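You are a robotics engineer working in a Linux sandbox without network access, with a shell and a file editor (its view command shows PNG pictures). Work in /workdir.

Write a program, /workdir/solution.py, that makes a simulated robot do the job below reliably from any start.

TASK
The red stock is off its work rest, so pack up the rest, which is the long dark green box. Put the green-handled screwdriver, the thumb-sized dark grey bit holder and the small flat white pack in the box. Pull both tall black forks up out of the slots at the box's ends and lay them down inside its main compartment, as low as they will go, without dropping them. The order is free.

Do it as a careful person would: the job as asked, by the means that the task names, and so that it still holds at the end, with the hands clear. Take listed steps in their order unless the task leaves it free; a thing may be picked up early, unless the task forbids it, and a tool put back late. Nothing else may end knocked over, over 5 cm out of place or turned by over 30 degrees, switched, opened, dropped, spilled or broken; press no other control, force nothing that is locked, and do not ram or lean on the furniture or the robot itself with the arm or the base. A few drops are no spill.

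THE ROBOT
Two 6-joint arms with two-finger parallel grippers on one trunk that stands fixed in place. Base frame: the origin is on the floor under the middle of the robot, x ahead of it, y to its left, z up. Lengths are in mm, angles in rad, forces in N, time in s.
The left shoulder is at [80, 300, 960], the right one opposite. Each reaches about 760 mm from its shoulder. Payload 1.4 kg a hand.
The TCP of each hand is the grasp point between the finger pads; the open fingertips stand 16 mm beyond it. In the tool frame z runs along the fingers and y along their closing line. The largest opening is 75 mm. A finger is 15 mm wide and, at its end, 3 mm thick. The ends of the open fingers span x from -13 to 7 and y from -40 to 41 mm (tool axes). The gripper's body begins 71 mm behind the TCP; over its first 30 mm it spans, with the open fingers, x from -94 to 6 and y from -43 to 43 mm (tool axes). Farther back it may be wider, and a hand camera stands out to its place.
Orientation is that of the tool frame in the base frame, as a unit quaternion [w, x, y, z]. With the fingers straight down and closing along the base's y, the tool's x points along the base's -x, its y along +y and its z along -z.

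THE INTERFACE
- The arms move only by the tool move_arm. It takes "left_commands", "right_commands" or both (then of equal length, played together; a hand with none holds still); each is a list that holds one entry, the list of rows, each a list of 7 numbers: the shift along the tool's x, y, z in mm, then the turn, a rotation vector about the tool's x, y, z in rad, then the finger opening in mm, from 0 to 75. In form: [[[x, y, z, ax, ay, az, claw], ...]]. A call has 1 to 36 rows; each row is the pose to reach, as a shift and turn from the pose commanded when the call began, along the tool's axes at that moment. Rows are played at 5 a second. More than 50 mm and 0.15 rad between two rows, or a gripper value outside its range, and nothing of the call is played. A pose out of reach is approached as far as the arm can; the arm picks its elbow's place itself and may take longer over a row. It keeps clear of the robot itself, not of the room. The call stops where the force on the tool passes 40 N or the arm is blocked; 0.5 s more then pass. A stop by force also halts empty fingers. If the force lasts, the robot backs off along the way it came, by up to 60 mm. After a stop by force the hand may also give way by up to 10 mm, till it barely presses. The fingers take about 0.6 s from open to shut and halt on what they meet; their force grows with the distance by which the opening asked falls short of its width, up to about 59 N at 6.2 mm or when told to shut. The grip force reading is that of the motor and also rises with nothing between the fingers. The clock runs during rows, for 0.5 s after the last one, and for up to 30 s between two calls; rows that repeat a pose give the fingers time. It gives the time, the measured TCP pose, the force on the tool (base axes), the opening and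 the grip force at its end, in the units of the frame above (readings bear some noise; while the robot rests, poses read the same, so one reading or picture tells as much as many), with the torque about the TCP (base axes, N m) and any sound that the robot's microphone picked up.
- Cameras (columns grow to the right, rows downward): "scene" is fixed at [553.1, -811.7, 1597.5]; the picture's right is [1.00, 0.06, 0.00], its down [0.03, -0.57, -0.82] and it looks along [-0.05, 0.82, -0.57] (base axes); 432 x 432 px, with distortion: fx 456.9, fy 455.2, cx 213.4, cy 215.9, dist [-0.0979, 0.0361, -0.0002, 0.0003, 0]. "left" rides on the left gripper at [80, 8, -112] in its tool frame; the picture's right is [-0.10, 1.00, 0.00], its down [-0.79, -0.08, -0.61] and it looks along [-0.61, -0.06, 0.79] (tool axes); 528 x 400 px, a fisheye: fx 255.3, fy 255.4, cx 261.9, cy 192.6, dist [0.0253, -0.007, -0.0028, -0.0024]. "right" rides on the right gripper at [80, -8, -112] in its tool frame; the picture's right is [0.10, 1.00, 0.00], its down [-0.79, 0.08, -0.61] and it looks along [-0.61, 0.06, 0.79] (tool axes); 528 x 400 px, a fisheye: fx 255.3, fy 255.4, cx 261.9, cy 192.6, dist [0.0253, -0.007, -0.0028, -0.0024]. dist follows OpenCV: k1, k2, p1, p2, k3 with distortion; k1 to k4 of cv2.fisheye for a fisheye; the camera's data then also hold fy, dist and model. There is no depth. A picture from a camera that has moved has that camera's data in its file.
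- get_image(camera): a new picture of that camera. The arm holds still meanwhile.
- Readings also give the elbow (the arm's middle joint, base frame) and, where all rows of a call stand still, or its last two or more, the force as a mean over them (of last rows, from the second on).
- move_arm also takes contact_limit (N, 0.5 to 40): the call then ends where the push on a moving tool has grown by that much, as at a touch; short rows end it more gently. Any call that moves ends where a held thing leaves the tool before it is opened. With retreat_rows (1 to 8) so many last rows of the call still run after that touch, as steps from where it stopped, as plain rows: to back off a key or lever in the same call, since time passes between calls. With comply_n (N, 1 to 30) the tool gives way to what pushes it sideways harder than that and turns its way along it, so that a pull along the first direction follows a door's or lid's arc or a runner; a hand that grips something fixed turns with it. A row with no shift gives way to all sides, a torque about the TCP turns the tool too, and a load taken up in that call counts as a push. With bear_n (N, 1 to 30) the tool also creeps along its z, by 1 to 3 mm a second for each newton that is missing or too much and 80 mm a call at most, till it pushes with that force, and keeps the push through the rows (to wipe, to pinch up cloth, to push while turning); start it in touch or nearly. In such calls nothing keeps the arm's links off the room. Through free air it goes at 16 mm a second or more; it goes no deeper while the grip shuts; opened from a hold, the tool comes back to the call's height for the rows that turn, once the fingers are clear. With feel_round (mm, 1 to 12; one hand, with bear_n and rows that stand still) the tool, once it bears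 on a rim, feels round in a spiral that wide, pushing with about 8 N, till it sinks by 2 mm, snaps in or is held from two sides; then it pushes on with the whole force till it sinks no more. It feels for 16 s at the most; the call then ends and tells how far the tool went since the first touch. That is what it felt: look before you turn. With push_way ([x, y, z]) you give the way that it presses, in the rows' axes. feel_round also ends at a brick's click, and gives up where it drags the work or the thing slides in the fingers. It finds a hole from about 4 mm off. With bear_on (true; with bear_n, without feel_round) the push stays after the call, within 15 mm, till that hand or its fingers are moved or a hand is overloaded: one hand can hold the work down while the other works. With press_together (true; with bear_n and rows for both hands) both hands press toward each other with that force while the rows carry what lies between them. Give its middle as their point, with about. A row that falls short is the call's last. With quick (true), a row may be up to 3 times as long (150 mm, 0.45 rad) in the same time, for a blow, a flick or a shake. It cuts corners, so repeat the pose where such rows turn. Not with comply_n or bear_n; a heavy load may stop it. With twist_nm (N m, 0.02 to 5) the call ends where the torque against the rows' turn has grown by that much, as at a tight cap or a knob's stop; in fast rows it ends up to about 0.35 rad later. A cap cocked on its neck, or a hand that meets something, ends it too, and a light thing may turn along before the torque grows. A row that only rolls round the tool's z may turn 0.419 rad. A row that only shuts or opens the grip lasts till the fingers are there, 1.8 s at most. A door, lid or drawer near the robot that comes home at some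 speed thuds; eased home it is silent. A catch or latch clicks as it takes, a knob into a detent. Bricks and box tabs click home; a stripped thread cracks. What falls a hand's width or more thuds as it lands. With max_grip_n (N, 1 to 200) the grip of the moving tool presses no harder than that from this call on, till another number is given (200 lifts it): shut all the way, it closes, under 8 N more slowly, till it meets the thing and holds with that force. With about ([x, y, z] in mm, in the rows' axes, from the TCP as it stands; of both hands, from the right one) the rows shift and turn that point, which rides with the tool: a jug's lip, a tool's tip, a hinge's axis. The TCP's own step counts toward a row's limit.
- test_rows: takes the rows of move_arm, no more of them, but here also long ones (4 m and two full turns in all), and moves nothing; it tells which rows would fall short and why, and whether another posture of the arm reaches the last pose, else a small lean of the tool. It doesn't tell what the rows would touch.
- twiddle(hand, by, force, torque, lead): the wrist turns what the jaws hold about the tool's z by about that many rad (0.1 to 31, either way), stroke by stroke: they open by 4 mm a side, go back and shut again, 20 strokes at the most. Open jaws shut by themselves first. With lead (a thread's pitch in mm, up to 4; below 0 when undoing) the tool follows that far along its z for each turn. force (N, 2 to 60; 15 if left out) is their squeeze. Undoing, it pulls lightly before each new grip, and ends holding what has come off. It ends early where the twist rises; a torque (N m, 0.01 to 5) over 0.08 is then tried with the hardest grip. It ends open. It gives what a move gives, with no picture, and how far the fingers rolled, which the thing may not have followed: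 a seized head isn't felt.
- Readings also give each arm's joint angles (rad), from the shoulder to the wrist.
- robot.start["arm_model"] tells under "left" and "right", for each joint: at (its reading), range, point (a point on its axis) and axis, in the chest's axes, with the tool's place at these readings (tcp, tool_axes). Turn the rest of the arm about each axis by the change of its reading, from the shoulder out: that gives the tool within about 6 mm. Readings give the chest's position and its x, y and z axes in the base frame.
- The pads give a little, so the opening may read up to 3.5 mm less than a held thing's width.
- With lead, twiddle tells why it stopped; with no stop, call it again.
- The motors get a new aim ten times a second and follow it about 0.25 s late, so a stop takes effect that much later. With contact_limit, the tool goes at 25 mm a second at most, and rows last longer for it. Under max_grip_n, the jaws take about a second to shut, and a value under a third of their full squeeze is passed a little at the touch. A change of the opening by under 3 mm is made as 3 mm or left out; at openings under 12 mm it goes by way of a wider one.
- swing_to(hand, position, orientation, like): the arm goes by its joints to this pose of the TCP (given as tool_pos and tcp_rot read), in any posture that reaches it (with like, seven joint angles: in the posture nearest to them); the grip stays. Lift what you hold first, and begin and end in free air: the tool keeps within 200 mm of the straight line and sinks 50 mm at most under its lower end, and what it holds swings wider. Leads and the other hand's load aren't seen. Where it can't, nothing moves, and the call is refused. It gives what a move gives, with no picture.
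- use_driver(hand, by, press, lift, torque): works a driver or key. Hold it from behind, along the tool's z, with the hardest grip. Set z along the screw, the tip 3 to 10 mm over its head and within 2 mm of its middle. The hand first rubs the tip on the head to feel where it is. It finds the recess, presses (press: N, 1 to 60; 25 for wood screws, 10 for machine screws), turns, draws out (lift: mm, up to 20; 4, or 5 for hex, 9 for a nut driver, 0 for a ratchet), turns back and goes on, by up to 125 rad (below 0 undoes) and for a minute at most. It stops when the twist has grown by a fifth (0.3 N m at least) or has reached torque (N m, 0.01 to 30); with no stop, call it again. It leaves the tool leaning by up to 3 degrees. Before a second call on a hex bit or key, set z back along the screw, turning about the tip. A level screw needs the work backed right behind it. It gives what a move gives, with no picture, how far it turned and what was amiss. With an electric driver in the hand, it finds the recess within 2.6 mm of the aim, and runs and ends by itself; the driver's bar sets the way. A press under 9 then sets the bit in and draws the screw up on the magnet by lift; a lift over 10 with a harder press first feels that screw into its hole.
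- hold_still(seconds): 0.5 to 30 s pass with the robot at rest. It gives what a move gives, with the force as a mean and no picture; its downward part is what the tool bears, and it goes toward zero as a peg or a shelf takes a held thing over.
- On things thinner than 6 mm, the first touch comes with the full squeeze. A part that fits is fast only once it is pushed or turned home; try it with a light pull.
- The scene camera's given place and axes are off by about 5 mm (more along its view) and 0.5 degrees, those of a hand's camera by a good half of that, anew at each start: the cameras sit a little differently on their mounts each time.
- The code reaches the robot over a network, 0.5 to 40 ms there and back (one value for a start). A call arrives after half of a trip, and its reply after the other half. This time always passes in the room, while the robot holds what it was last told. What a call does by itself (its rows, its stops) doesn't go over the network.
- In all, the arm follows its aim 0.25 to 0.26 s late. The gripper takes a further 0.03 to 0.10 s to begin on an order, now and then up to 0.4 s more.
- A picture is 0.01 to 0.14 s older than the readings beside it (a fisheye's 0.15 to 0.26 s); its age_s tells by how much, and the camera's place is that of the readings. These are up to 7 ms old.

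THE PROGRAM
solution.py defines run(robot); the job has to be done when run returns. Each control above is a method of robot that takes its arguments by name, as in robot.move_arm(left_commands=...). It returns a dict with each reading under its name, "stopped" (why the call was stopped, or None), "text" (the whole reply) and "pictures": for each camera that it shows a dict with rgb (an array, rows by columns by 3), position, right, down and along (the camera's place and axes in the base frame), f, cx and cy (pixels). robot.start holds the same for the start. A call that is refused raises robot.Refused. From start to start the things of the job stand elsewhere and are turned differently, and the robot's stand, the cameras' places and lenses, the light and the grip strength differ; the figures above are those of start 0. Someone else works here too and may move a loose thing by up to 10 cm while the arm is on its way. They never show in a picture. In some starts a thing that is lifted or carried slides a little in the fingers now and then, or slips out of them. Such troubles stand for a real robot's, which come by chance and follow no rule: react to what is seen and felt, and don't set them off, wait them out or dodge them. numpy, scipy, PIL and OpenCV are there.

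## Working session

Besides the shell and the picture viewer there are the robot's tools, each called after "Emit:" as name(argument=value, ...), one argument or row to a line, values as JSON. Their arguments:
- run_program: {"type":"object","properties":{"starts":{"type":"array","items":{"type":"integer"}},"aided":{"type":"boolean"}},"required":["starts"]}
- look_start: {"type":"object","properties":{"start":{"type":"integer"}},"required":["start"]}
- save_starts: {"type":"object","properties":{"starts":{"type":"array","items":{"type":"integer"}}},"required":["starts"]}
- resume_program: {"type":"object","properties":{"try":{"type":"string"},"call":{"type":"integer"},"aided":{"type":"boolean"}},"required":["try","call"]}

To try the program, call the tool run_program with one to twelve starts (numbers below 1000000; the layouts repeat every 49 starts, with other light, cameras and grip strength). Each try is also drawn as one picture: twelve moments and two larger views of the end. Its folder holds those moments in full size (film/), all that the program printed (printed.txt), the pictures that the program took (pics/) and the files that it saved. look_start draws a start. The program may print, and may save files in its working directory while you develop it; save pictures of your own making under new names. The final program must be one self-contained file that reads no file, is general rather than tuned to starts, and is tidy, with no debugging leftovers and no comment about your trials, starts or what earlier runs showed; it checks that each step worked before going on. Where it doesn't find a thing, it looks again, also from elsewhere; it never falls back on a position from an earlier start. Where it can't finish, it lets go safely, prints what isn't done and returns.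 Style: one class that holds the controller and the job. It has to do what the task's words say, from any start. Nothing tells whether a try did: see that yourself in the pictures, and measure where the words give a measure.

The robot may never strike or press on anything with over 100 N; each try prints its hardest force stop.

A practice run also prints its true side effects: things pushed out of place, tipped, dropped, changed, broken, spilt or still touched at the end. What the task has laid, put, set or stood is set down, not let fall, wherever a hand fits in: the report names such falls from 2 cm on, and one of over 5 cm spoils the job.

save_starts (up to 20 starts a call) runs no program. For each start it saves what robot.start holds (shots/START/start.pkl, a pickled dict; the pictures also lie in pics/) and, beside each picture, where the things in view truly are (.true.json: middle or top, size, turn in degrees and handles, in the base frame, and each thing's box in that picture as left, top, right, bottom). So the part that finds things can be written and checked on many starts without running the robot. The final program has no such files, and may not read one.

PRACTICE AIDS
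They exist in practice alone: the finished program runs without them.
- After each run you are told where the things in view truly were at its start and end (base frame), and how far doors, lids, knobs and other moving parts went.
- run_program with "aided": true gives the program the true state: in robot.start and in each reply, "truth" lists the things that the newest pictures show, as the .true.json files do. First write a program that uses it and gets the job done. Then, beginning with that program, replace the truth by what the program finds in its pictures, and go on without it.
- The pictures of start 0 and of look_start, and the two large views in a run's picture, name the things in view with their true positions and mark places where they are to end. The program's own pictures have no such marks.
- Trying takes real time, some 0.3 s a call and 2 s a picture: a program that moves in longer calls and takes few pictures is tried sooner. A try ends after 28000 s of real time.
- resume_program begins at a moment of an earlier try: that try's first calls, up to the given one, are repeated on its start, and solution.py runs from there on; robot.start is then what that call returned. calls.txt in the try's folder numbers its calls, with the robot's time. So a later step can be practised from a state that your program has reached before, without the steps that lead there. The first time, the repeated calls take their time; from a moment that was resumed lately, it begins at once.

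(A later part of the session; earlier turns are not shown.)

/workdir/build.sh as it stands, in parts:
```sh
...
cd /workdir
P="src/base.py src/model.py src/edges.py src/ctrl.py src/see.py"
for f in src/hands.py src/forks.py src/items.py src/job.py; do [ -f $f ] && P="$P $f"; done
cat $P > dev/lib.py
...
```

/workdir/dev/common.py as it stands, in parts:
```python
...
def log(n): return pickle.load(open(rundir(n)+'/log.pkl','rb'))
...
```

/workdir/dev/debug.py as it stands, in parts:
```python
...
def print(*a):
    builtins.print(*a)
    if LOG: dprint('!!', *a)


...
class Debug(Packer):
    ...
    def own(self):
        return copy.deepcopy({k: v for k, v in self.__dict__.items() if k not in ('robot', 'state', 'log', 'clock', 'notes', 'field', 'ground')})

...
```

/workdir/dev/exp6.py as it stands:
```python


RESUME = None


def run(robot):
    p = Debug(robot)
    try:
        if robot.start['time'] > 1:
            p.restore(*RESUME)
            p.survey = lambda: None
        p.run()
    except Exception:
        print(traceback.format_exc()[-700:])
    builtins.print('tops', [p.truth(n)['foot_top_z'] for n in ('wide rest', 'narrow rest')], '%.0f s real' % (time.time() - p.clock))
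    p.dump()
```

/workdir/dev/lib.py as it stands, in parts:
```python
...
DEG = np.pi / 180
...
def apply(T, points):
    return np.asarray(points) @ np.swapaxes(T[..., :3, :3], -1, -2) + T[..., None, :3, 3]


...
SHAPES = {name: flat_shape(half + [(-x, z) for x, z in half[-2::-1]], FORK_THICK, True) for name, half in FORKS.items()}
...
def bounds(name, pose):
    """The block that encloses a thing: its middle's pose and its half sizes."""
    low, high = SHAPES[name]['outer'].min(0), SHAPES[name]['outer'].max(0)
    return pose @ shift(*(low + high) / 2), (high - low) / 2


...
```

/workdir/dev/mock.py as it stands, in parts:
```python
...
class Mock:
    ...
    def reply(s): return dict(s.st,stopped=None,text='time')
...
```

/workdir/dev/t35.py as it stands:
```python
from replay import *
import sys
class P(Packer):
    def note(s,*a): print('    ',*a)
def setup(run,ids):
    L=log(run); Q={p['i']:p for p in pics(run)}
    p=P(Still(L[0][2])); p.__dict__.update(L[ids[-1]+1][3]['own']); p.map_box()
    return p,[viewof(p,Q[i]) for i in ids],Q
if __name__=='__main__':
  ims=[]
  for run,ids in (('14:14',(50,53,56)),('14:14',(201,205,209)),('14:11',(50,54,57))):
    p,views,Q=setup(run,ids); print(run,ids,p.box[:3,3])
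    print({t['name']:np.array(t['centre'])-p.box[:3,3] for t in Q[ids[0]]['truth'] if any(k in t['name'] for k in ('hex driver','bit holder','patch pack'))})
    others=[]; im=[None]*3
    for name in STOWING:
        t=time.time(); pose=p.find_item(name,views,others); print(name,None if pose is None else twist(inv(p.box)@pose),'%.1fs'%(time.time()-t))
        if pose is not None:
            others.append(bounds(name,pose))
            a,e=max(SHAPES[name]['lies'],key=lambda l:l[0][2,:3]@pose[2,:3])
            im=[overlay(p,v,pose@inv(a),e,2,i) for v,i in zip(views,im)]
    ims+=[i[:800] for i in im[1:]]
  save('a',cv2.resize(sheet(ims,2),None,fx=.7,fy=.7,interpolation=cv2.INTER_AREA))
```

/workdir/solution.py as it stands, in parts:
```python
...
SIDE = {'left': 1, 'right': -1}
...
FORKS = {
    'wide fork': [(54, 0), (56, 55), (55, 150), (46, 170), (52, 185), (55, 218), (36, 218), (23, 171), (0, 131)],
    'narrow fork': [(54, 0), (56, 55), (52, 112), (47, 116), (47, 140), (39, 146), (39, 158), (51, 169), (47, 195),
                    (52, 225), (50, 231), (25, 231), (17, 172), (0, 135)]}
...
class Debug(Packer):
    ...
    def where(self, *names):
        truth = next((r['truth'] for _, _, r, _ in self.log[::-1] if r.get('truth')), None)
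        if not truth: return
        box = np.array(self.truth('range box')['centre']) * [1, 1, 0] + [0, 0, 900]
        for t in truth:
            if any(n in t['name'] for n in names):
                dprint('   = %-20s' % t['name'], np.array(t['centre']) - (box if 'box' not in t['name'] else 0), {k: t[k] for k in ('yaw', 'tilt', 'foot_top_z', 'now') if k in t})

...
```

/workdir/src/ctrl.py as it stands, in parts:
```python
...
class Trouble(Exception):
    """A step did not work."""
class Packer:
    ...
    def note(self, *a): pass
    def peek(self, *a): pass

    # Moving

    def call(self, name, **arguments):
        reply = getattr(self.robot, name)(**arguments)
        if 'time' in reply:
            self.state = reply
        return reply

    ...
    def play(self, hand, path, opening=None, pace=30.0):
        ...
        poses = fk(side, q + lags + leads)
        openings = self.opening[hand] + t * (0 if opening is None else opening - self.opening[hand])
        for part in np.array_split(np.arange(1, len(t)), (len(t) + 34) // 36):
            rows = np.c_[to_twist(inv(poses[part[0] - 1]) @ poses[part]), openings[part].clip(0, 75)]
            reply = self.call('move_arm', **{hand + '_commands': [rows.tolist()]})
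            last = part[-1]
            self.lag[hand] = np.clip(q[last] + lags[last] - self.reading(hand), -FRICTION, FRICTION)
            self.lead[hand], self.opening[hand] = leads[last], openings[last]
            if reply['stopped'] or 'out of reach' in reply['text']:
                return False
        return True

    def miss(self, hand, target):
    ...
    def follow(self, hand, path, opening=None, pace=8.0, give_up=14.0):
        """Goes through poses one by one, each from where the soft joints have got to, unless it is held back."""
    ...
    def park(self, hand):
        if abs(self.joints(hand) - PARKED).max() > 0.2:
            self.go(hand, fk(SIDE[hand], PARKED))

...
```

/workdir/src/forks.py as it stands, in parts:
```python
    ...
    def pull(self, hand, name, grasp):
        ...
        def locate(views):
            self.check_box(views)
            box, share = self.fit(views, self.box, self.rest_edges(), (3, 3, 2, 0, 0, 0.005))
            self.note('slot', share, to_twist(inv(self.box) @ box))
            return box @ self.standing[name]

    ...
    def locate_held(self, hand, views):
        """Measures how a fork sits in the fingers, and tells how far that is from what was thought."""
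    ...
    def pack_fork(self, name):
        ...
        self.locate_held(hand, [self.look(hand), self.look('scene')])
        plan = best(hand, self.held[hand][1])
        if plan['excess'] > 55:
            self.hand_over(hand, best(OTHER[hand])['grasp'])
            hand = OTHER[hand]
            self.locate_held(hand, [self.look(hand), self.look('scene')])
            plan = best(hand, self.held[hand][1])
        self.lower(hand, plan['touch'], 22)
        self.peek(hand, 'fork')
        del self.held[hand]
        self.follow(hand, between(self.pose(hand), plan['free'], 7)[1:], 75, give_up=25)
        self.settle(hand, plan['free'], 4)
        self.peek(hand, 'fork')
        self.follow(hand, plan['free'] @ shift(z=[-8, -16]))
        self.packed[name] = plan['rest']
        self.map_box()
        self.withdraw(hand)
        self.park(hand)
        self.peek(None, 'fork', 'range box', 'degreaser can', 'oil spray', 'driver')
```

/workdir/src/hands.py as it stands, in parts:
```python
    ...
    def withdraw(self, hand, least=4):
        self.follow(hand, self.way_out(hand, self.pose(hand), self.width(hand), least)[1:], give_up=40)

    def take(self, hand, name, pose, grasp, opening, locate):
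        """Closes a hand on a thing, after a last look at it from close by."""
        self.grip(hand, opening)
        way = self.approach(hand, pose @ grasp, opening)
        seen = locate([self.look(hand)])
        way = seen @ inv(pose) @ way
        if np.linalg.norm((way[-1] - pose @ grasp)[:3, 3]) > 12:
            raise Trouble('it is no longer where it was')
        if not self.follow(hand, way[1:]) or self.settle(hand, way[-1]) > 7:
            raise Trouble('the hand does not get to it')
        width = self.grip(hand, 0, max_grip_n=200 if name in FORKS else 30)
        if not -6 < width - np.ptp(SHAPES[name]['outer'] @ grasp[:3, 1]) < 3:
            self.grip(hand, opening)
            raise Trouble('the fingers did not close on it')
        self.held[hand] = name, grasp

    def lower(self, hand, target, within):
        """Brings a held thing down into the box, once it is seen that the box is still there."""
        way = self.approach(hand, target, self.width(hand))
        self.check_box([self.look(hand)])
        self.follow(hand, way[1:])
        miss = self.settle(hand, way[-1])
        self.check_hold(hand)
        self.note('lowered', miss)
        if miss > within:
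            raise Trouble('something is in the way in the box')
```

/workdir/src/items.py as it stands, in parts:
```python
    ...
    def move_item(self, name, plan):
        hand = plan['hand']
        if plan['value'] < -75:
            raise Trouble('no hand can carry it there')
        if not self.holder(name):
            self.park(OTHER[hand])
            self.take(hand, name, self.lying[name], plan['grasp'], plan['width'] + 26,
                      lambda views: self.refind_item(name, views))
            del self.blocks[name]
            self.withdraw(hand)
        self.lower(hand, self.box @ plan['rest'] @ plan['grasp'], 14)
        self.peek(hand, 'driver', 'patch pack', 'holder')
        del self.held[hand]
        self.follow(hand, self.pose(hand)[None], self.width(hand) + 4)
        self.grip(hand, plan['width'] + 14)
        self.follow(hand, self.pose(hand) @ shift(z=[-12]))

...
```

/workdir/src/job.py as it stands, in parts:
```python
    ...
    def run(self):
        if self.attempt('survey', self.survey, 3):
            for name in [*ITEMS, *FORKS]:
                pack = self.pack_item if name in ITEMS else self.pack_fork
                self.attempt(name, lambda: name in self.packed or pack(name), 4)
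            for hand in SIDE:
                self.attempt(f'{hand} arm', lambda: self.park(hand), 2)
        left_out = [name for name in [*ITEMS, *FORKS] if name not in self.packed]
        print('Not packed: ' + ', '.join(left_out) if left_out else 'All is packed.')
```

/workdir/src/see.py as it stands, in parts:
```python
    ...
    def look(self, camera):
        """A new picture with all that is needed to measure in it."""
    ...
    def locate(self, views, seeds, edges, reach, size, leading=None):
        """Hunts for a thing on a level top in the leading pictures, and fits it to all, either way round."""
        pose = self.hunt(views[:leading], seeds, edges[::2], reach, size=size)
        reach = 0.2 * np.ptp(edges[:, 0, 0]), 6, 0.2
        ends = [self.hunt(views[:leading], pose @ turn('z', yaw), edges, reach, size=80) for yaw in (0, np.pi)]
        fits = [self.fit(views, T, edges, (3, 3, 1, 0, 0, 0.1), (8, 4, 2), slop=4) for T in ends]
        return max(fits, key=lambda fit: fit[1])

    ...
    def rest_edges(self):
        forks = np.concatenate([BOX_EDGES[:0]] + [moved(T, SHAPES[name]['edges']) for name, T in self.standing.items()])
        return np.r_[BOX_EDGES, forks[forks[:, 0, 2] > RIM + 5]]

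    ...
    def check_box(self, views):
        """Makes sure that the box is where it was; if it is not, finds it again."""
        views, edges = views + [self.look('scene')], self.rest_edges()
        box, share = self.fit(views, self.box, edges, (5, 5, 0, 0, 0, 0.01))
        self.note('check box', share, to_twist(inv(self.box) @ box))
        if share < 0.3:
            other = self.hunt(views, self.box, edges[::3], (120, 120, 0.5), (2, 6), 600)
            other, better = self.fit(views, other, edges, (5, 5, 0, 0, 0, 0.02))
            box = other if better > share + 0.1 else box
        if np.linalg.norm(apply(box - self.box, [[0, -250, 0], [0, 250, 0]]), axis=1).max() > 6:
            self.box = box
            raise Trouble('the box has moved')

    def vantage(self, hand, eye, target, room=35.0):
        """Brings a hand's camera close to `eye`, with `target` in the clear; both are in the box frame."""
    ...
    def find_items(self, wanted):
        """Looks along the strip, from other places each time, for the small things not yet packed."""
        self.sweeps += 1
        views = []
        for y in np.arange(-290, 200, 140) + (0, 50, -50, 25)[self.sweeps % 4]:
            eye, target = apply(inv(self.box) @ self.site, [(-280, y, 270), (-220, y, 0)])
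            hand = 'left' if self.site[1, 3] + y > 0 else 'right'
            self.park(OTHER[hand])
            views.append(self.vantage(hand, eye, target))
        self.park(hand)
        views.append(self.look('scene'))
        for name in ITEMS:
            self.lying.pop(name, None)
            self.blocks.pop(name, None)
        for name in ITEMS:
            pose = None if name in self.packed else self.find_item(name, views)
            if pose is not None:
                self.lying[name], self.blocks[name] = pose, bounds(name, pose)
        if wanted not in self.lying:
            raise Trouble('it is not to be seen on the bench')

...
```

View /workdir/view/a.png

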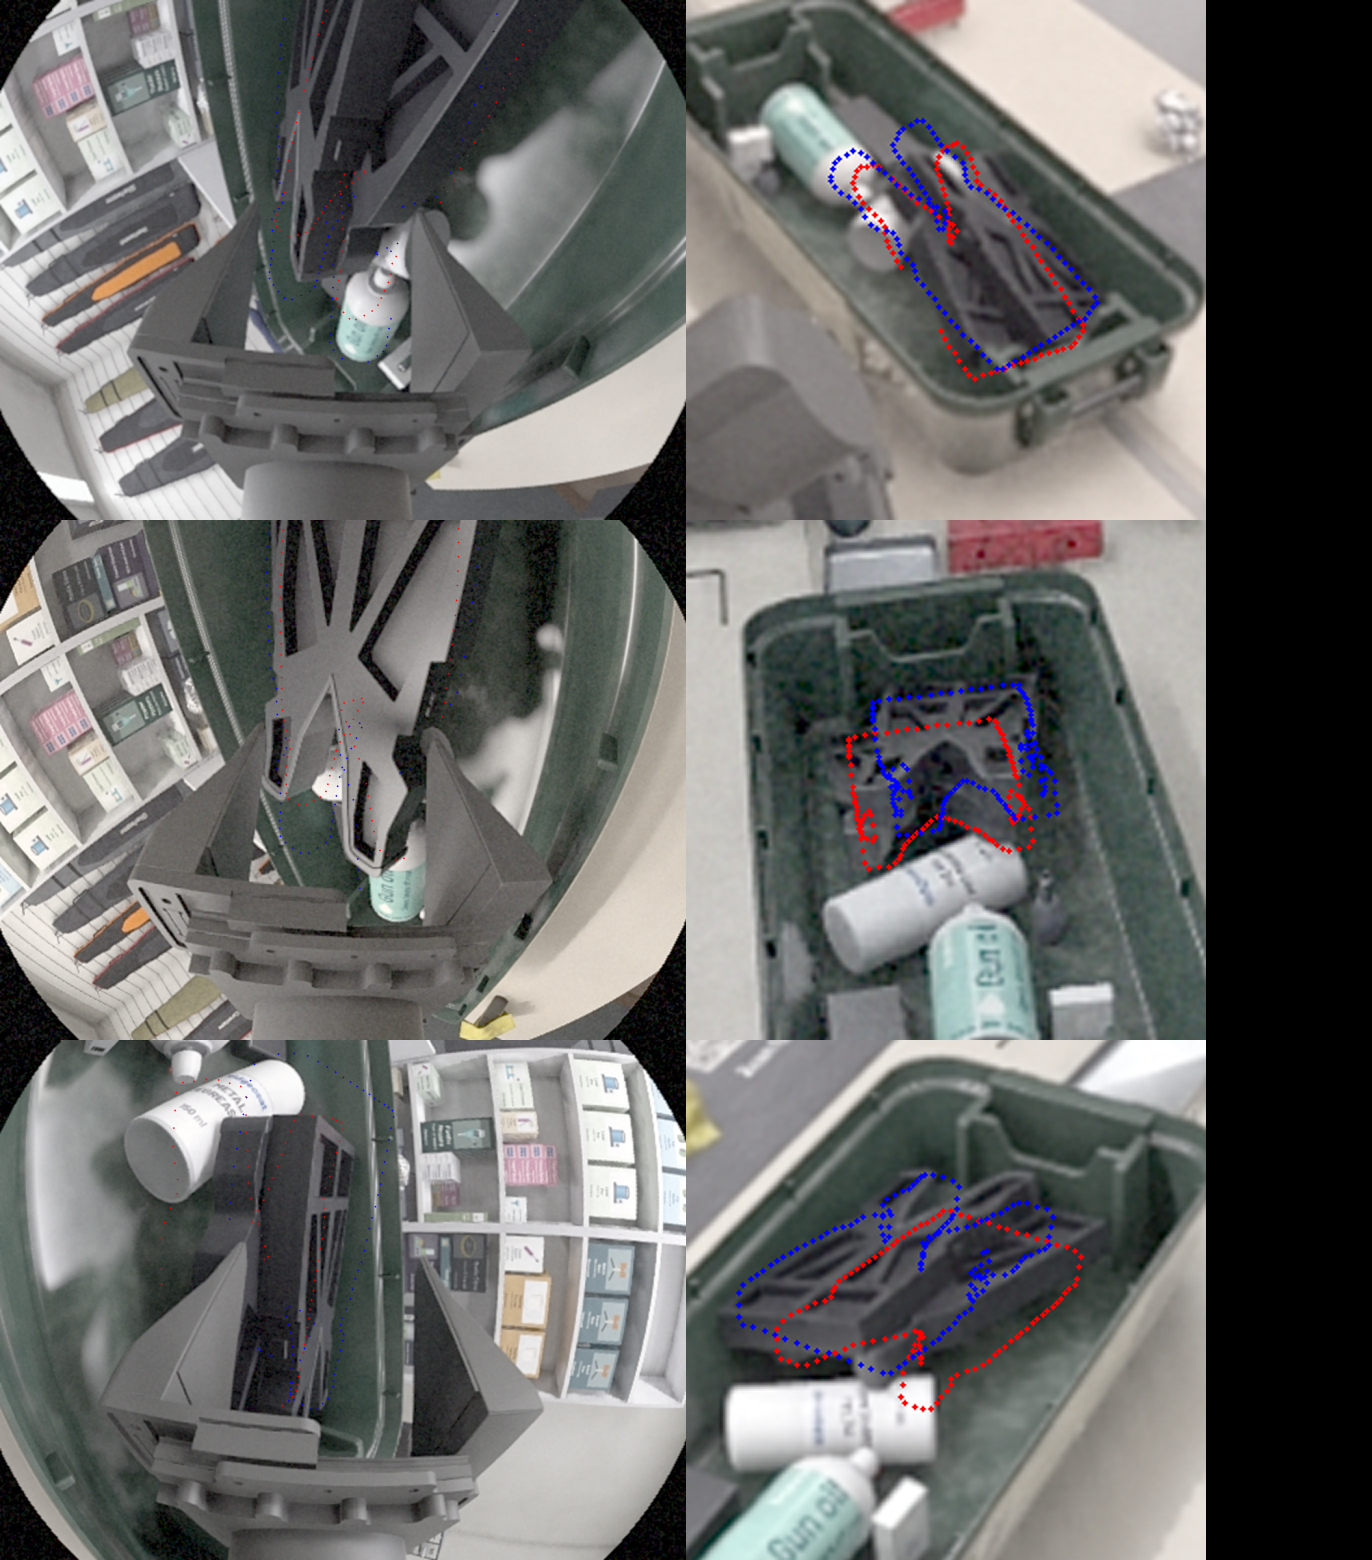

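```bash
cd /workdir/dev; cat > t58.py <<'E'
from t42 import *
for run in sys.argv[1:]:
    L=log(run); own=L[-1][3]['own']; T={}
    for n,k,r,x in L:
        for t in r.get('truth') or []: T[t['name']]=t
    b=np.array(T['green range box']['centre'])*[1,1,0]+[0,0,900]; print(run)
    for n,tn in (('wide fork','wide rest fork'),('narrow fork','narrow rest fork')):
        if n not in own['packed']: continue
        P=own['packed'][n]; c,h=bounds(n,P); t=T[tn]; pts=apply(P,SHAPES[n]['outer'])
        print('   %s plan c'%n[:4],c[:3,3].round(),'az %4.0f pitch %3.0f roll %3.0f z %3.0f-%3.0f'%(np.arctan2(P[0,2],P[1,2])/DEG,np.arcsin(P[2,2])/DEG,np.arcsin(P[2,0])/DEG,pts[:,2].min(),pts[:,2].max()),'| true',np.array(t['centre'])-b,{k:t[k] for k in t if k in('yaw','tilt','foot_top_z')})
    print('   cans',[(np.array(T[n]['centre'])-b,T[n]['yaw']) for n in T if 'can' in n and ('degreas' in n or 'oil' in n)])
E
python t58.py 16:3 16:4 16:8 16:16 16:9 16:37 16:24 16:5; python - <<'E'
import sys; sys.path.insert(0,'/workdir/dev')
from common import *
L=log('16:4')
for t in L[-1][2]['truth']:
    if 'fork' in t['name']: print(t)
E
```

```text
16:3
   wide plan c [  -1. -106.   52.] az   -8 pitch  15 roll   0 z  12- 93 | true [  10. -118.   54.] {'yaw': -19.0, 'tilt': 86, 'foot_top_z': [912.0, 996.0]}
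   narr plan c [ -12. -105.   79.] az   -8 pitch  15 roll   0 z  38-121 | true [  47. -115.   66.] {'yaw': -19.0, 'tilt': 79, 'foot_top_z': [912.0, 1020.0]}
   cans [(array([  2., 116.,  43.]), -2.0), (array([16.,  3., 38.]), -63.0)]
16:4
   wide plan c [ 21. -96.  56.] az    4 pitch  15 roll  -4 z  12-100 | true [  18. -116.   54.] {'yaw': -25.0, 'tilt': 86, 'foot_top_z': [912.0, 996.0]}
   narr plan c [   8. -100.   83.] az   -8 pitch  15 roll   0 z  41-125 | true [  55. -115.   66.] {'yaw': -25.0, 'tilt': 80, 'foot_top_z': [912.0, 1019.0]}
   cans [(array([  3., 116.,  43.]), -4.0), (array([18., -2., 38.]), -64.0)]
16:8
   wide plan c [  10. -101.   56.] az    0 pitch  17 roll   0 z  13- 98 | true [  16. -112.   54.] {'yaw': -18.0, 'tilt': 85, 'foot_top_z': [912.0, 997.0]}
   narr plan c [  30. -100.   83.] az  180 pitch -16 roll   0 z  38-127 | true [  56. -114.   64.] {'yaw': 162.0, 'tilt': 97, 'foot_top_z': [917.0, 1012.0]}
   cans [(array([  3., 115.,  43.]), -3.0), (array([17.,  3., 38.]), -64.0)]
16:16
   wide plan c [  10. -101.   56.] az    0 pitch  17 roll   0 z  13- 99 | true [   9. -116.   54.] {'yaw': -35.0, 'tilt': 82, 'foot_top_z': [912.0, 997.0]}
   narr plan c [  30. -100.   83.] az  180 pitch -16 roll   0 z  38-127 | true [  56. -114.   69.] {'yaw': 145.0, 'tilt': 100, 'foot_top_z': [923.0, 1014.0]}
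   cans [(array([  4., 116.,  43.]), -4.0), (array([19., -4., 38.]), -64.0)]
16:9
   wide plan c [  10. -101.   55.] az    0 pitch  17 roll   0 z  12- 98 | true [  17. -119.   52.] {'yaw': -33.0, 'tilt': 85, 'foot_top_z': [912.0, 992.0]}
   narr plan c [  30. -100.   83.] az  180 pitch -16 roll   0 z  38-127 | true [  57. -118.   67.] {'yaw': 147.0, 'tilt': 100, 'foot_top_z': [919.0, 1015.0]}
   cans [(array([ -7., 117.,  43.]), -4.0), (array([14.,  6., 38.]), -60.0)]
16:37
   wide plan c [  20. -101.   56.] az    0 pitch  17 roll   0 z  13- 99 | true [  18. -118.   53.] {'yaw': -92.0, 'tilt': 75, 'foot_top_z': [912.0, 993.0]}
   narr plan c [   0. -100.   83.] az    0 pitch  17 roll   0 z  38-128 | true [   4. -120.   78.] {'yaw': -92.0, 'tilt': 75, 'foot_top_z': [934.0, 1021.0]}
   cans [(array([  4., 116.,  43.]), -3.0), (array([18., -3., 38.]), -64.0)]
16:24
   wide plan c [  10. -101.   55.] az    0 pitch  17 roll   0 z  12- 98 | true [  23. -111.   53.] {'yaw': 93.0, 'tilt': 75, 'foot_top_z': [912.0, 994.0]}
   narr plan c [ -10. -100.   82.] az    0 pitch  17 roll   0 z  37-127 | true [  -6. -119.   77.] {'yaw': -87.0, 'tilt': 75, 'foot_top_z': [932.0, 1022.0]}
   cans [(array([18., -2., 38.]), -64.0), (array([  4., 116.,  43.]), -3.0)]
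16:5
   wide plan c [  20. -101.   56.] az    0 pitch  17 roll   0 z  13- 99 | true [  39. -116.   52.] {'yaw': -98.0, 'tilt': 75, 'foot_top_z': [912.0, 992.0]}
   narr plan c [ -10. -100.   83.] az    0 pitch  17 roll   0 z  38-128 | true [ -11. -117.   76.] {'yaw': -98.0, 'tilt': 75, 'foot_top_z': [933.0, 1018.0]}
   cans [(array([  4., 116.,  43.]), -3.0), (array([18., -2., 38.]), -64.0)]
{'name': 'narrow rest fork', 'centre': [691.0, -5.0, 966.0], 'size': [25.0, 112.0, 231.0], 'yaw': -25.0, 'tilt': 80, 'foot_top_z': [912.0, 1019.0]}
{'name': 'wide rest fork', 'centre': [654.0, -6.0, 954.0], 'size': [25.0, 112.0, 218.0], 'yaw': -25.0, 'tilt': 86, 'foot_top_z': [912.0, 996.0]}
```

```bash
cd /workdir; python - <<'E'
s=open('src/see.py').read()
s=s.replace("""        views, edges = views + [self.look('scene')], self.rest_edges()
        box, share""","""        edges = self.rest_edges()
        box, share""")
open('src/see.py','w').write(s)
s=open('src/hands.py').read()
s=s.replace("seen = locate([self.look(hand)])","seen = locate([self.look(hand)])")
s=s.replace("""        self.check_box([self.look(hand)])
""","""        views = [self.look(hand), self.look('scene')]
        self.check_box(views)
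        if self.held[hand][0] in FORKS and self.locate_held(hand, views) > 8:
            raise Trouble('it has slid in the fingers')
""")
open('src/hands.py','w').write(s)
s=open('src/forks.py').read()
s=s.replace("""            self.check_box(views)
            box, share""","""            views.append(self.look('scene'))
            self.check_box(views)
            box, share""")
s=s.replace("""        self.withdraw(hand)
        self.park(hand)
        self.peek(None,""","""        self.withdraw(hand)
        self.look(hand)
        self.vantage(hand, (-150, -110 + SIDE[hand] * 60, 280), (20, -110, 50))
        self.park(hand)
        self.peek(None,""")
s=s.replace("        self.peek(hand, 'fork')\n        del self.held","        self.where('fork')\n        del self.held").replace("        self.peek(hand, 'fork')\n        self.follow(hand, plan['free'] @","        self.follow(hand, plan['free'] @")
open('src/forks.py','w').write(s)
s=open('src/ctrl.py').read()
s=s.replace("""            if reply['stopped'] or 'out of reach' in reply['text']:
                return False
""","""            if reply['stopped'] or 'out of reach' in reply['text']:
                self.call('hold_still', seconds=1.0)
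                return False
""")
s=s.replace("    def peek(self, *a): pass\n","    def peek(self, *a): pass\n    def where(self, *a): pass\n")
open('src/ctrl.py','w').write(s)
s=open('src/items.py').read()
s=s.replace("        self.peek(hand, 'driver', 'patch pack', 'holder')\n","")
open('src/items.py','w').write(s)
s=open('src/job.py').read()
s=s.replace("pack(name), 4)","pack(name), 5)")
open('src/job.py','w').write(s)
E
./build.sh dev/exp6.py; python -c "import ast;ast.parse(open('solution.py').read())"
```

```text
(no output)
```

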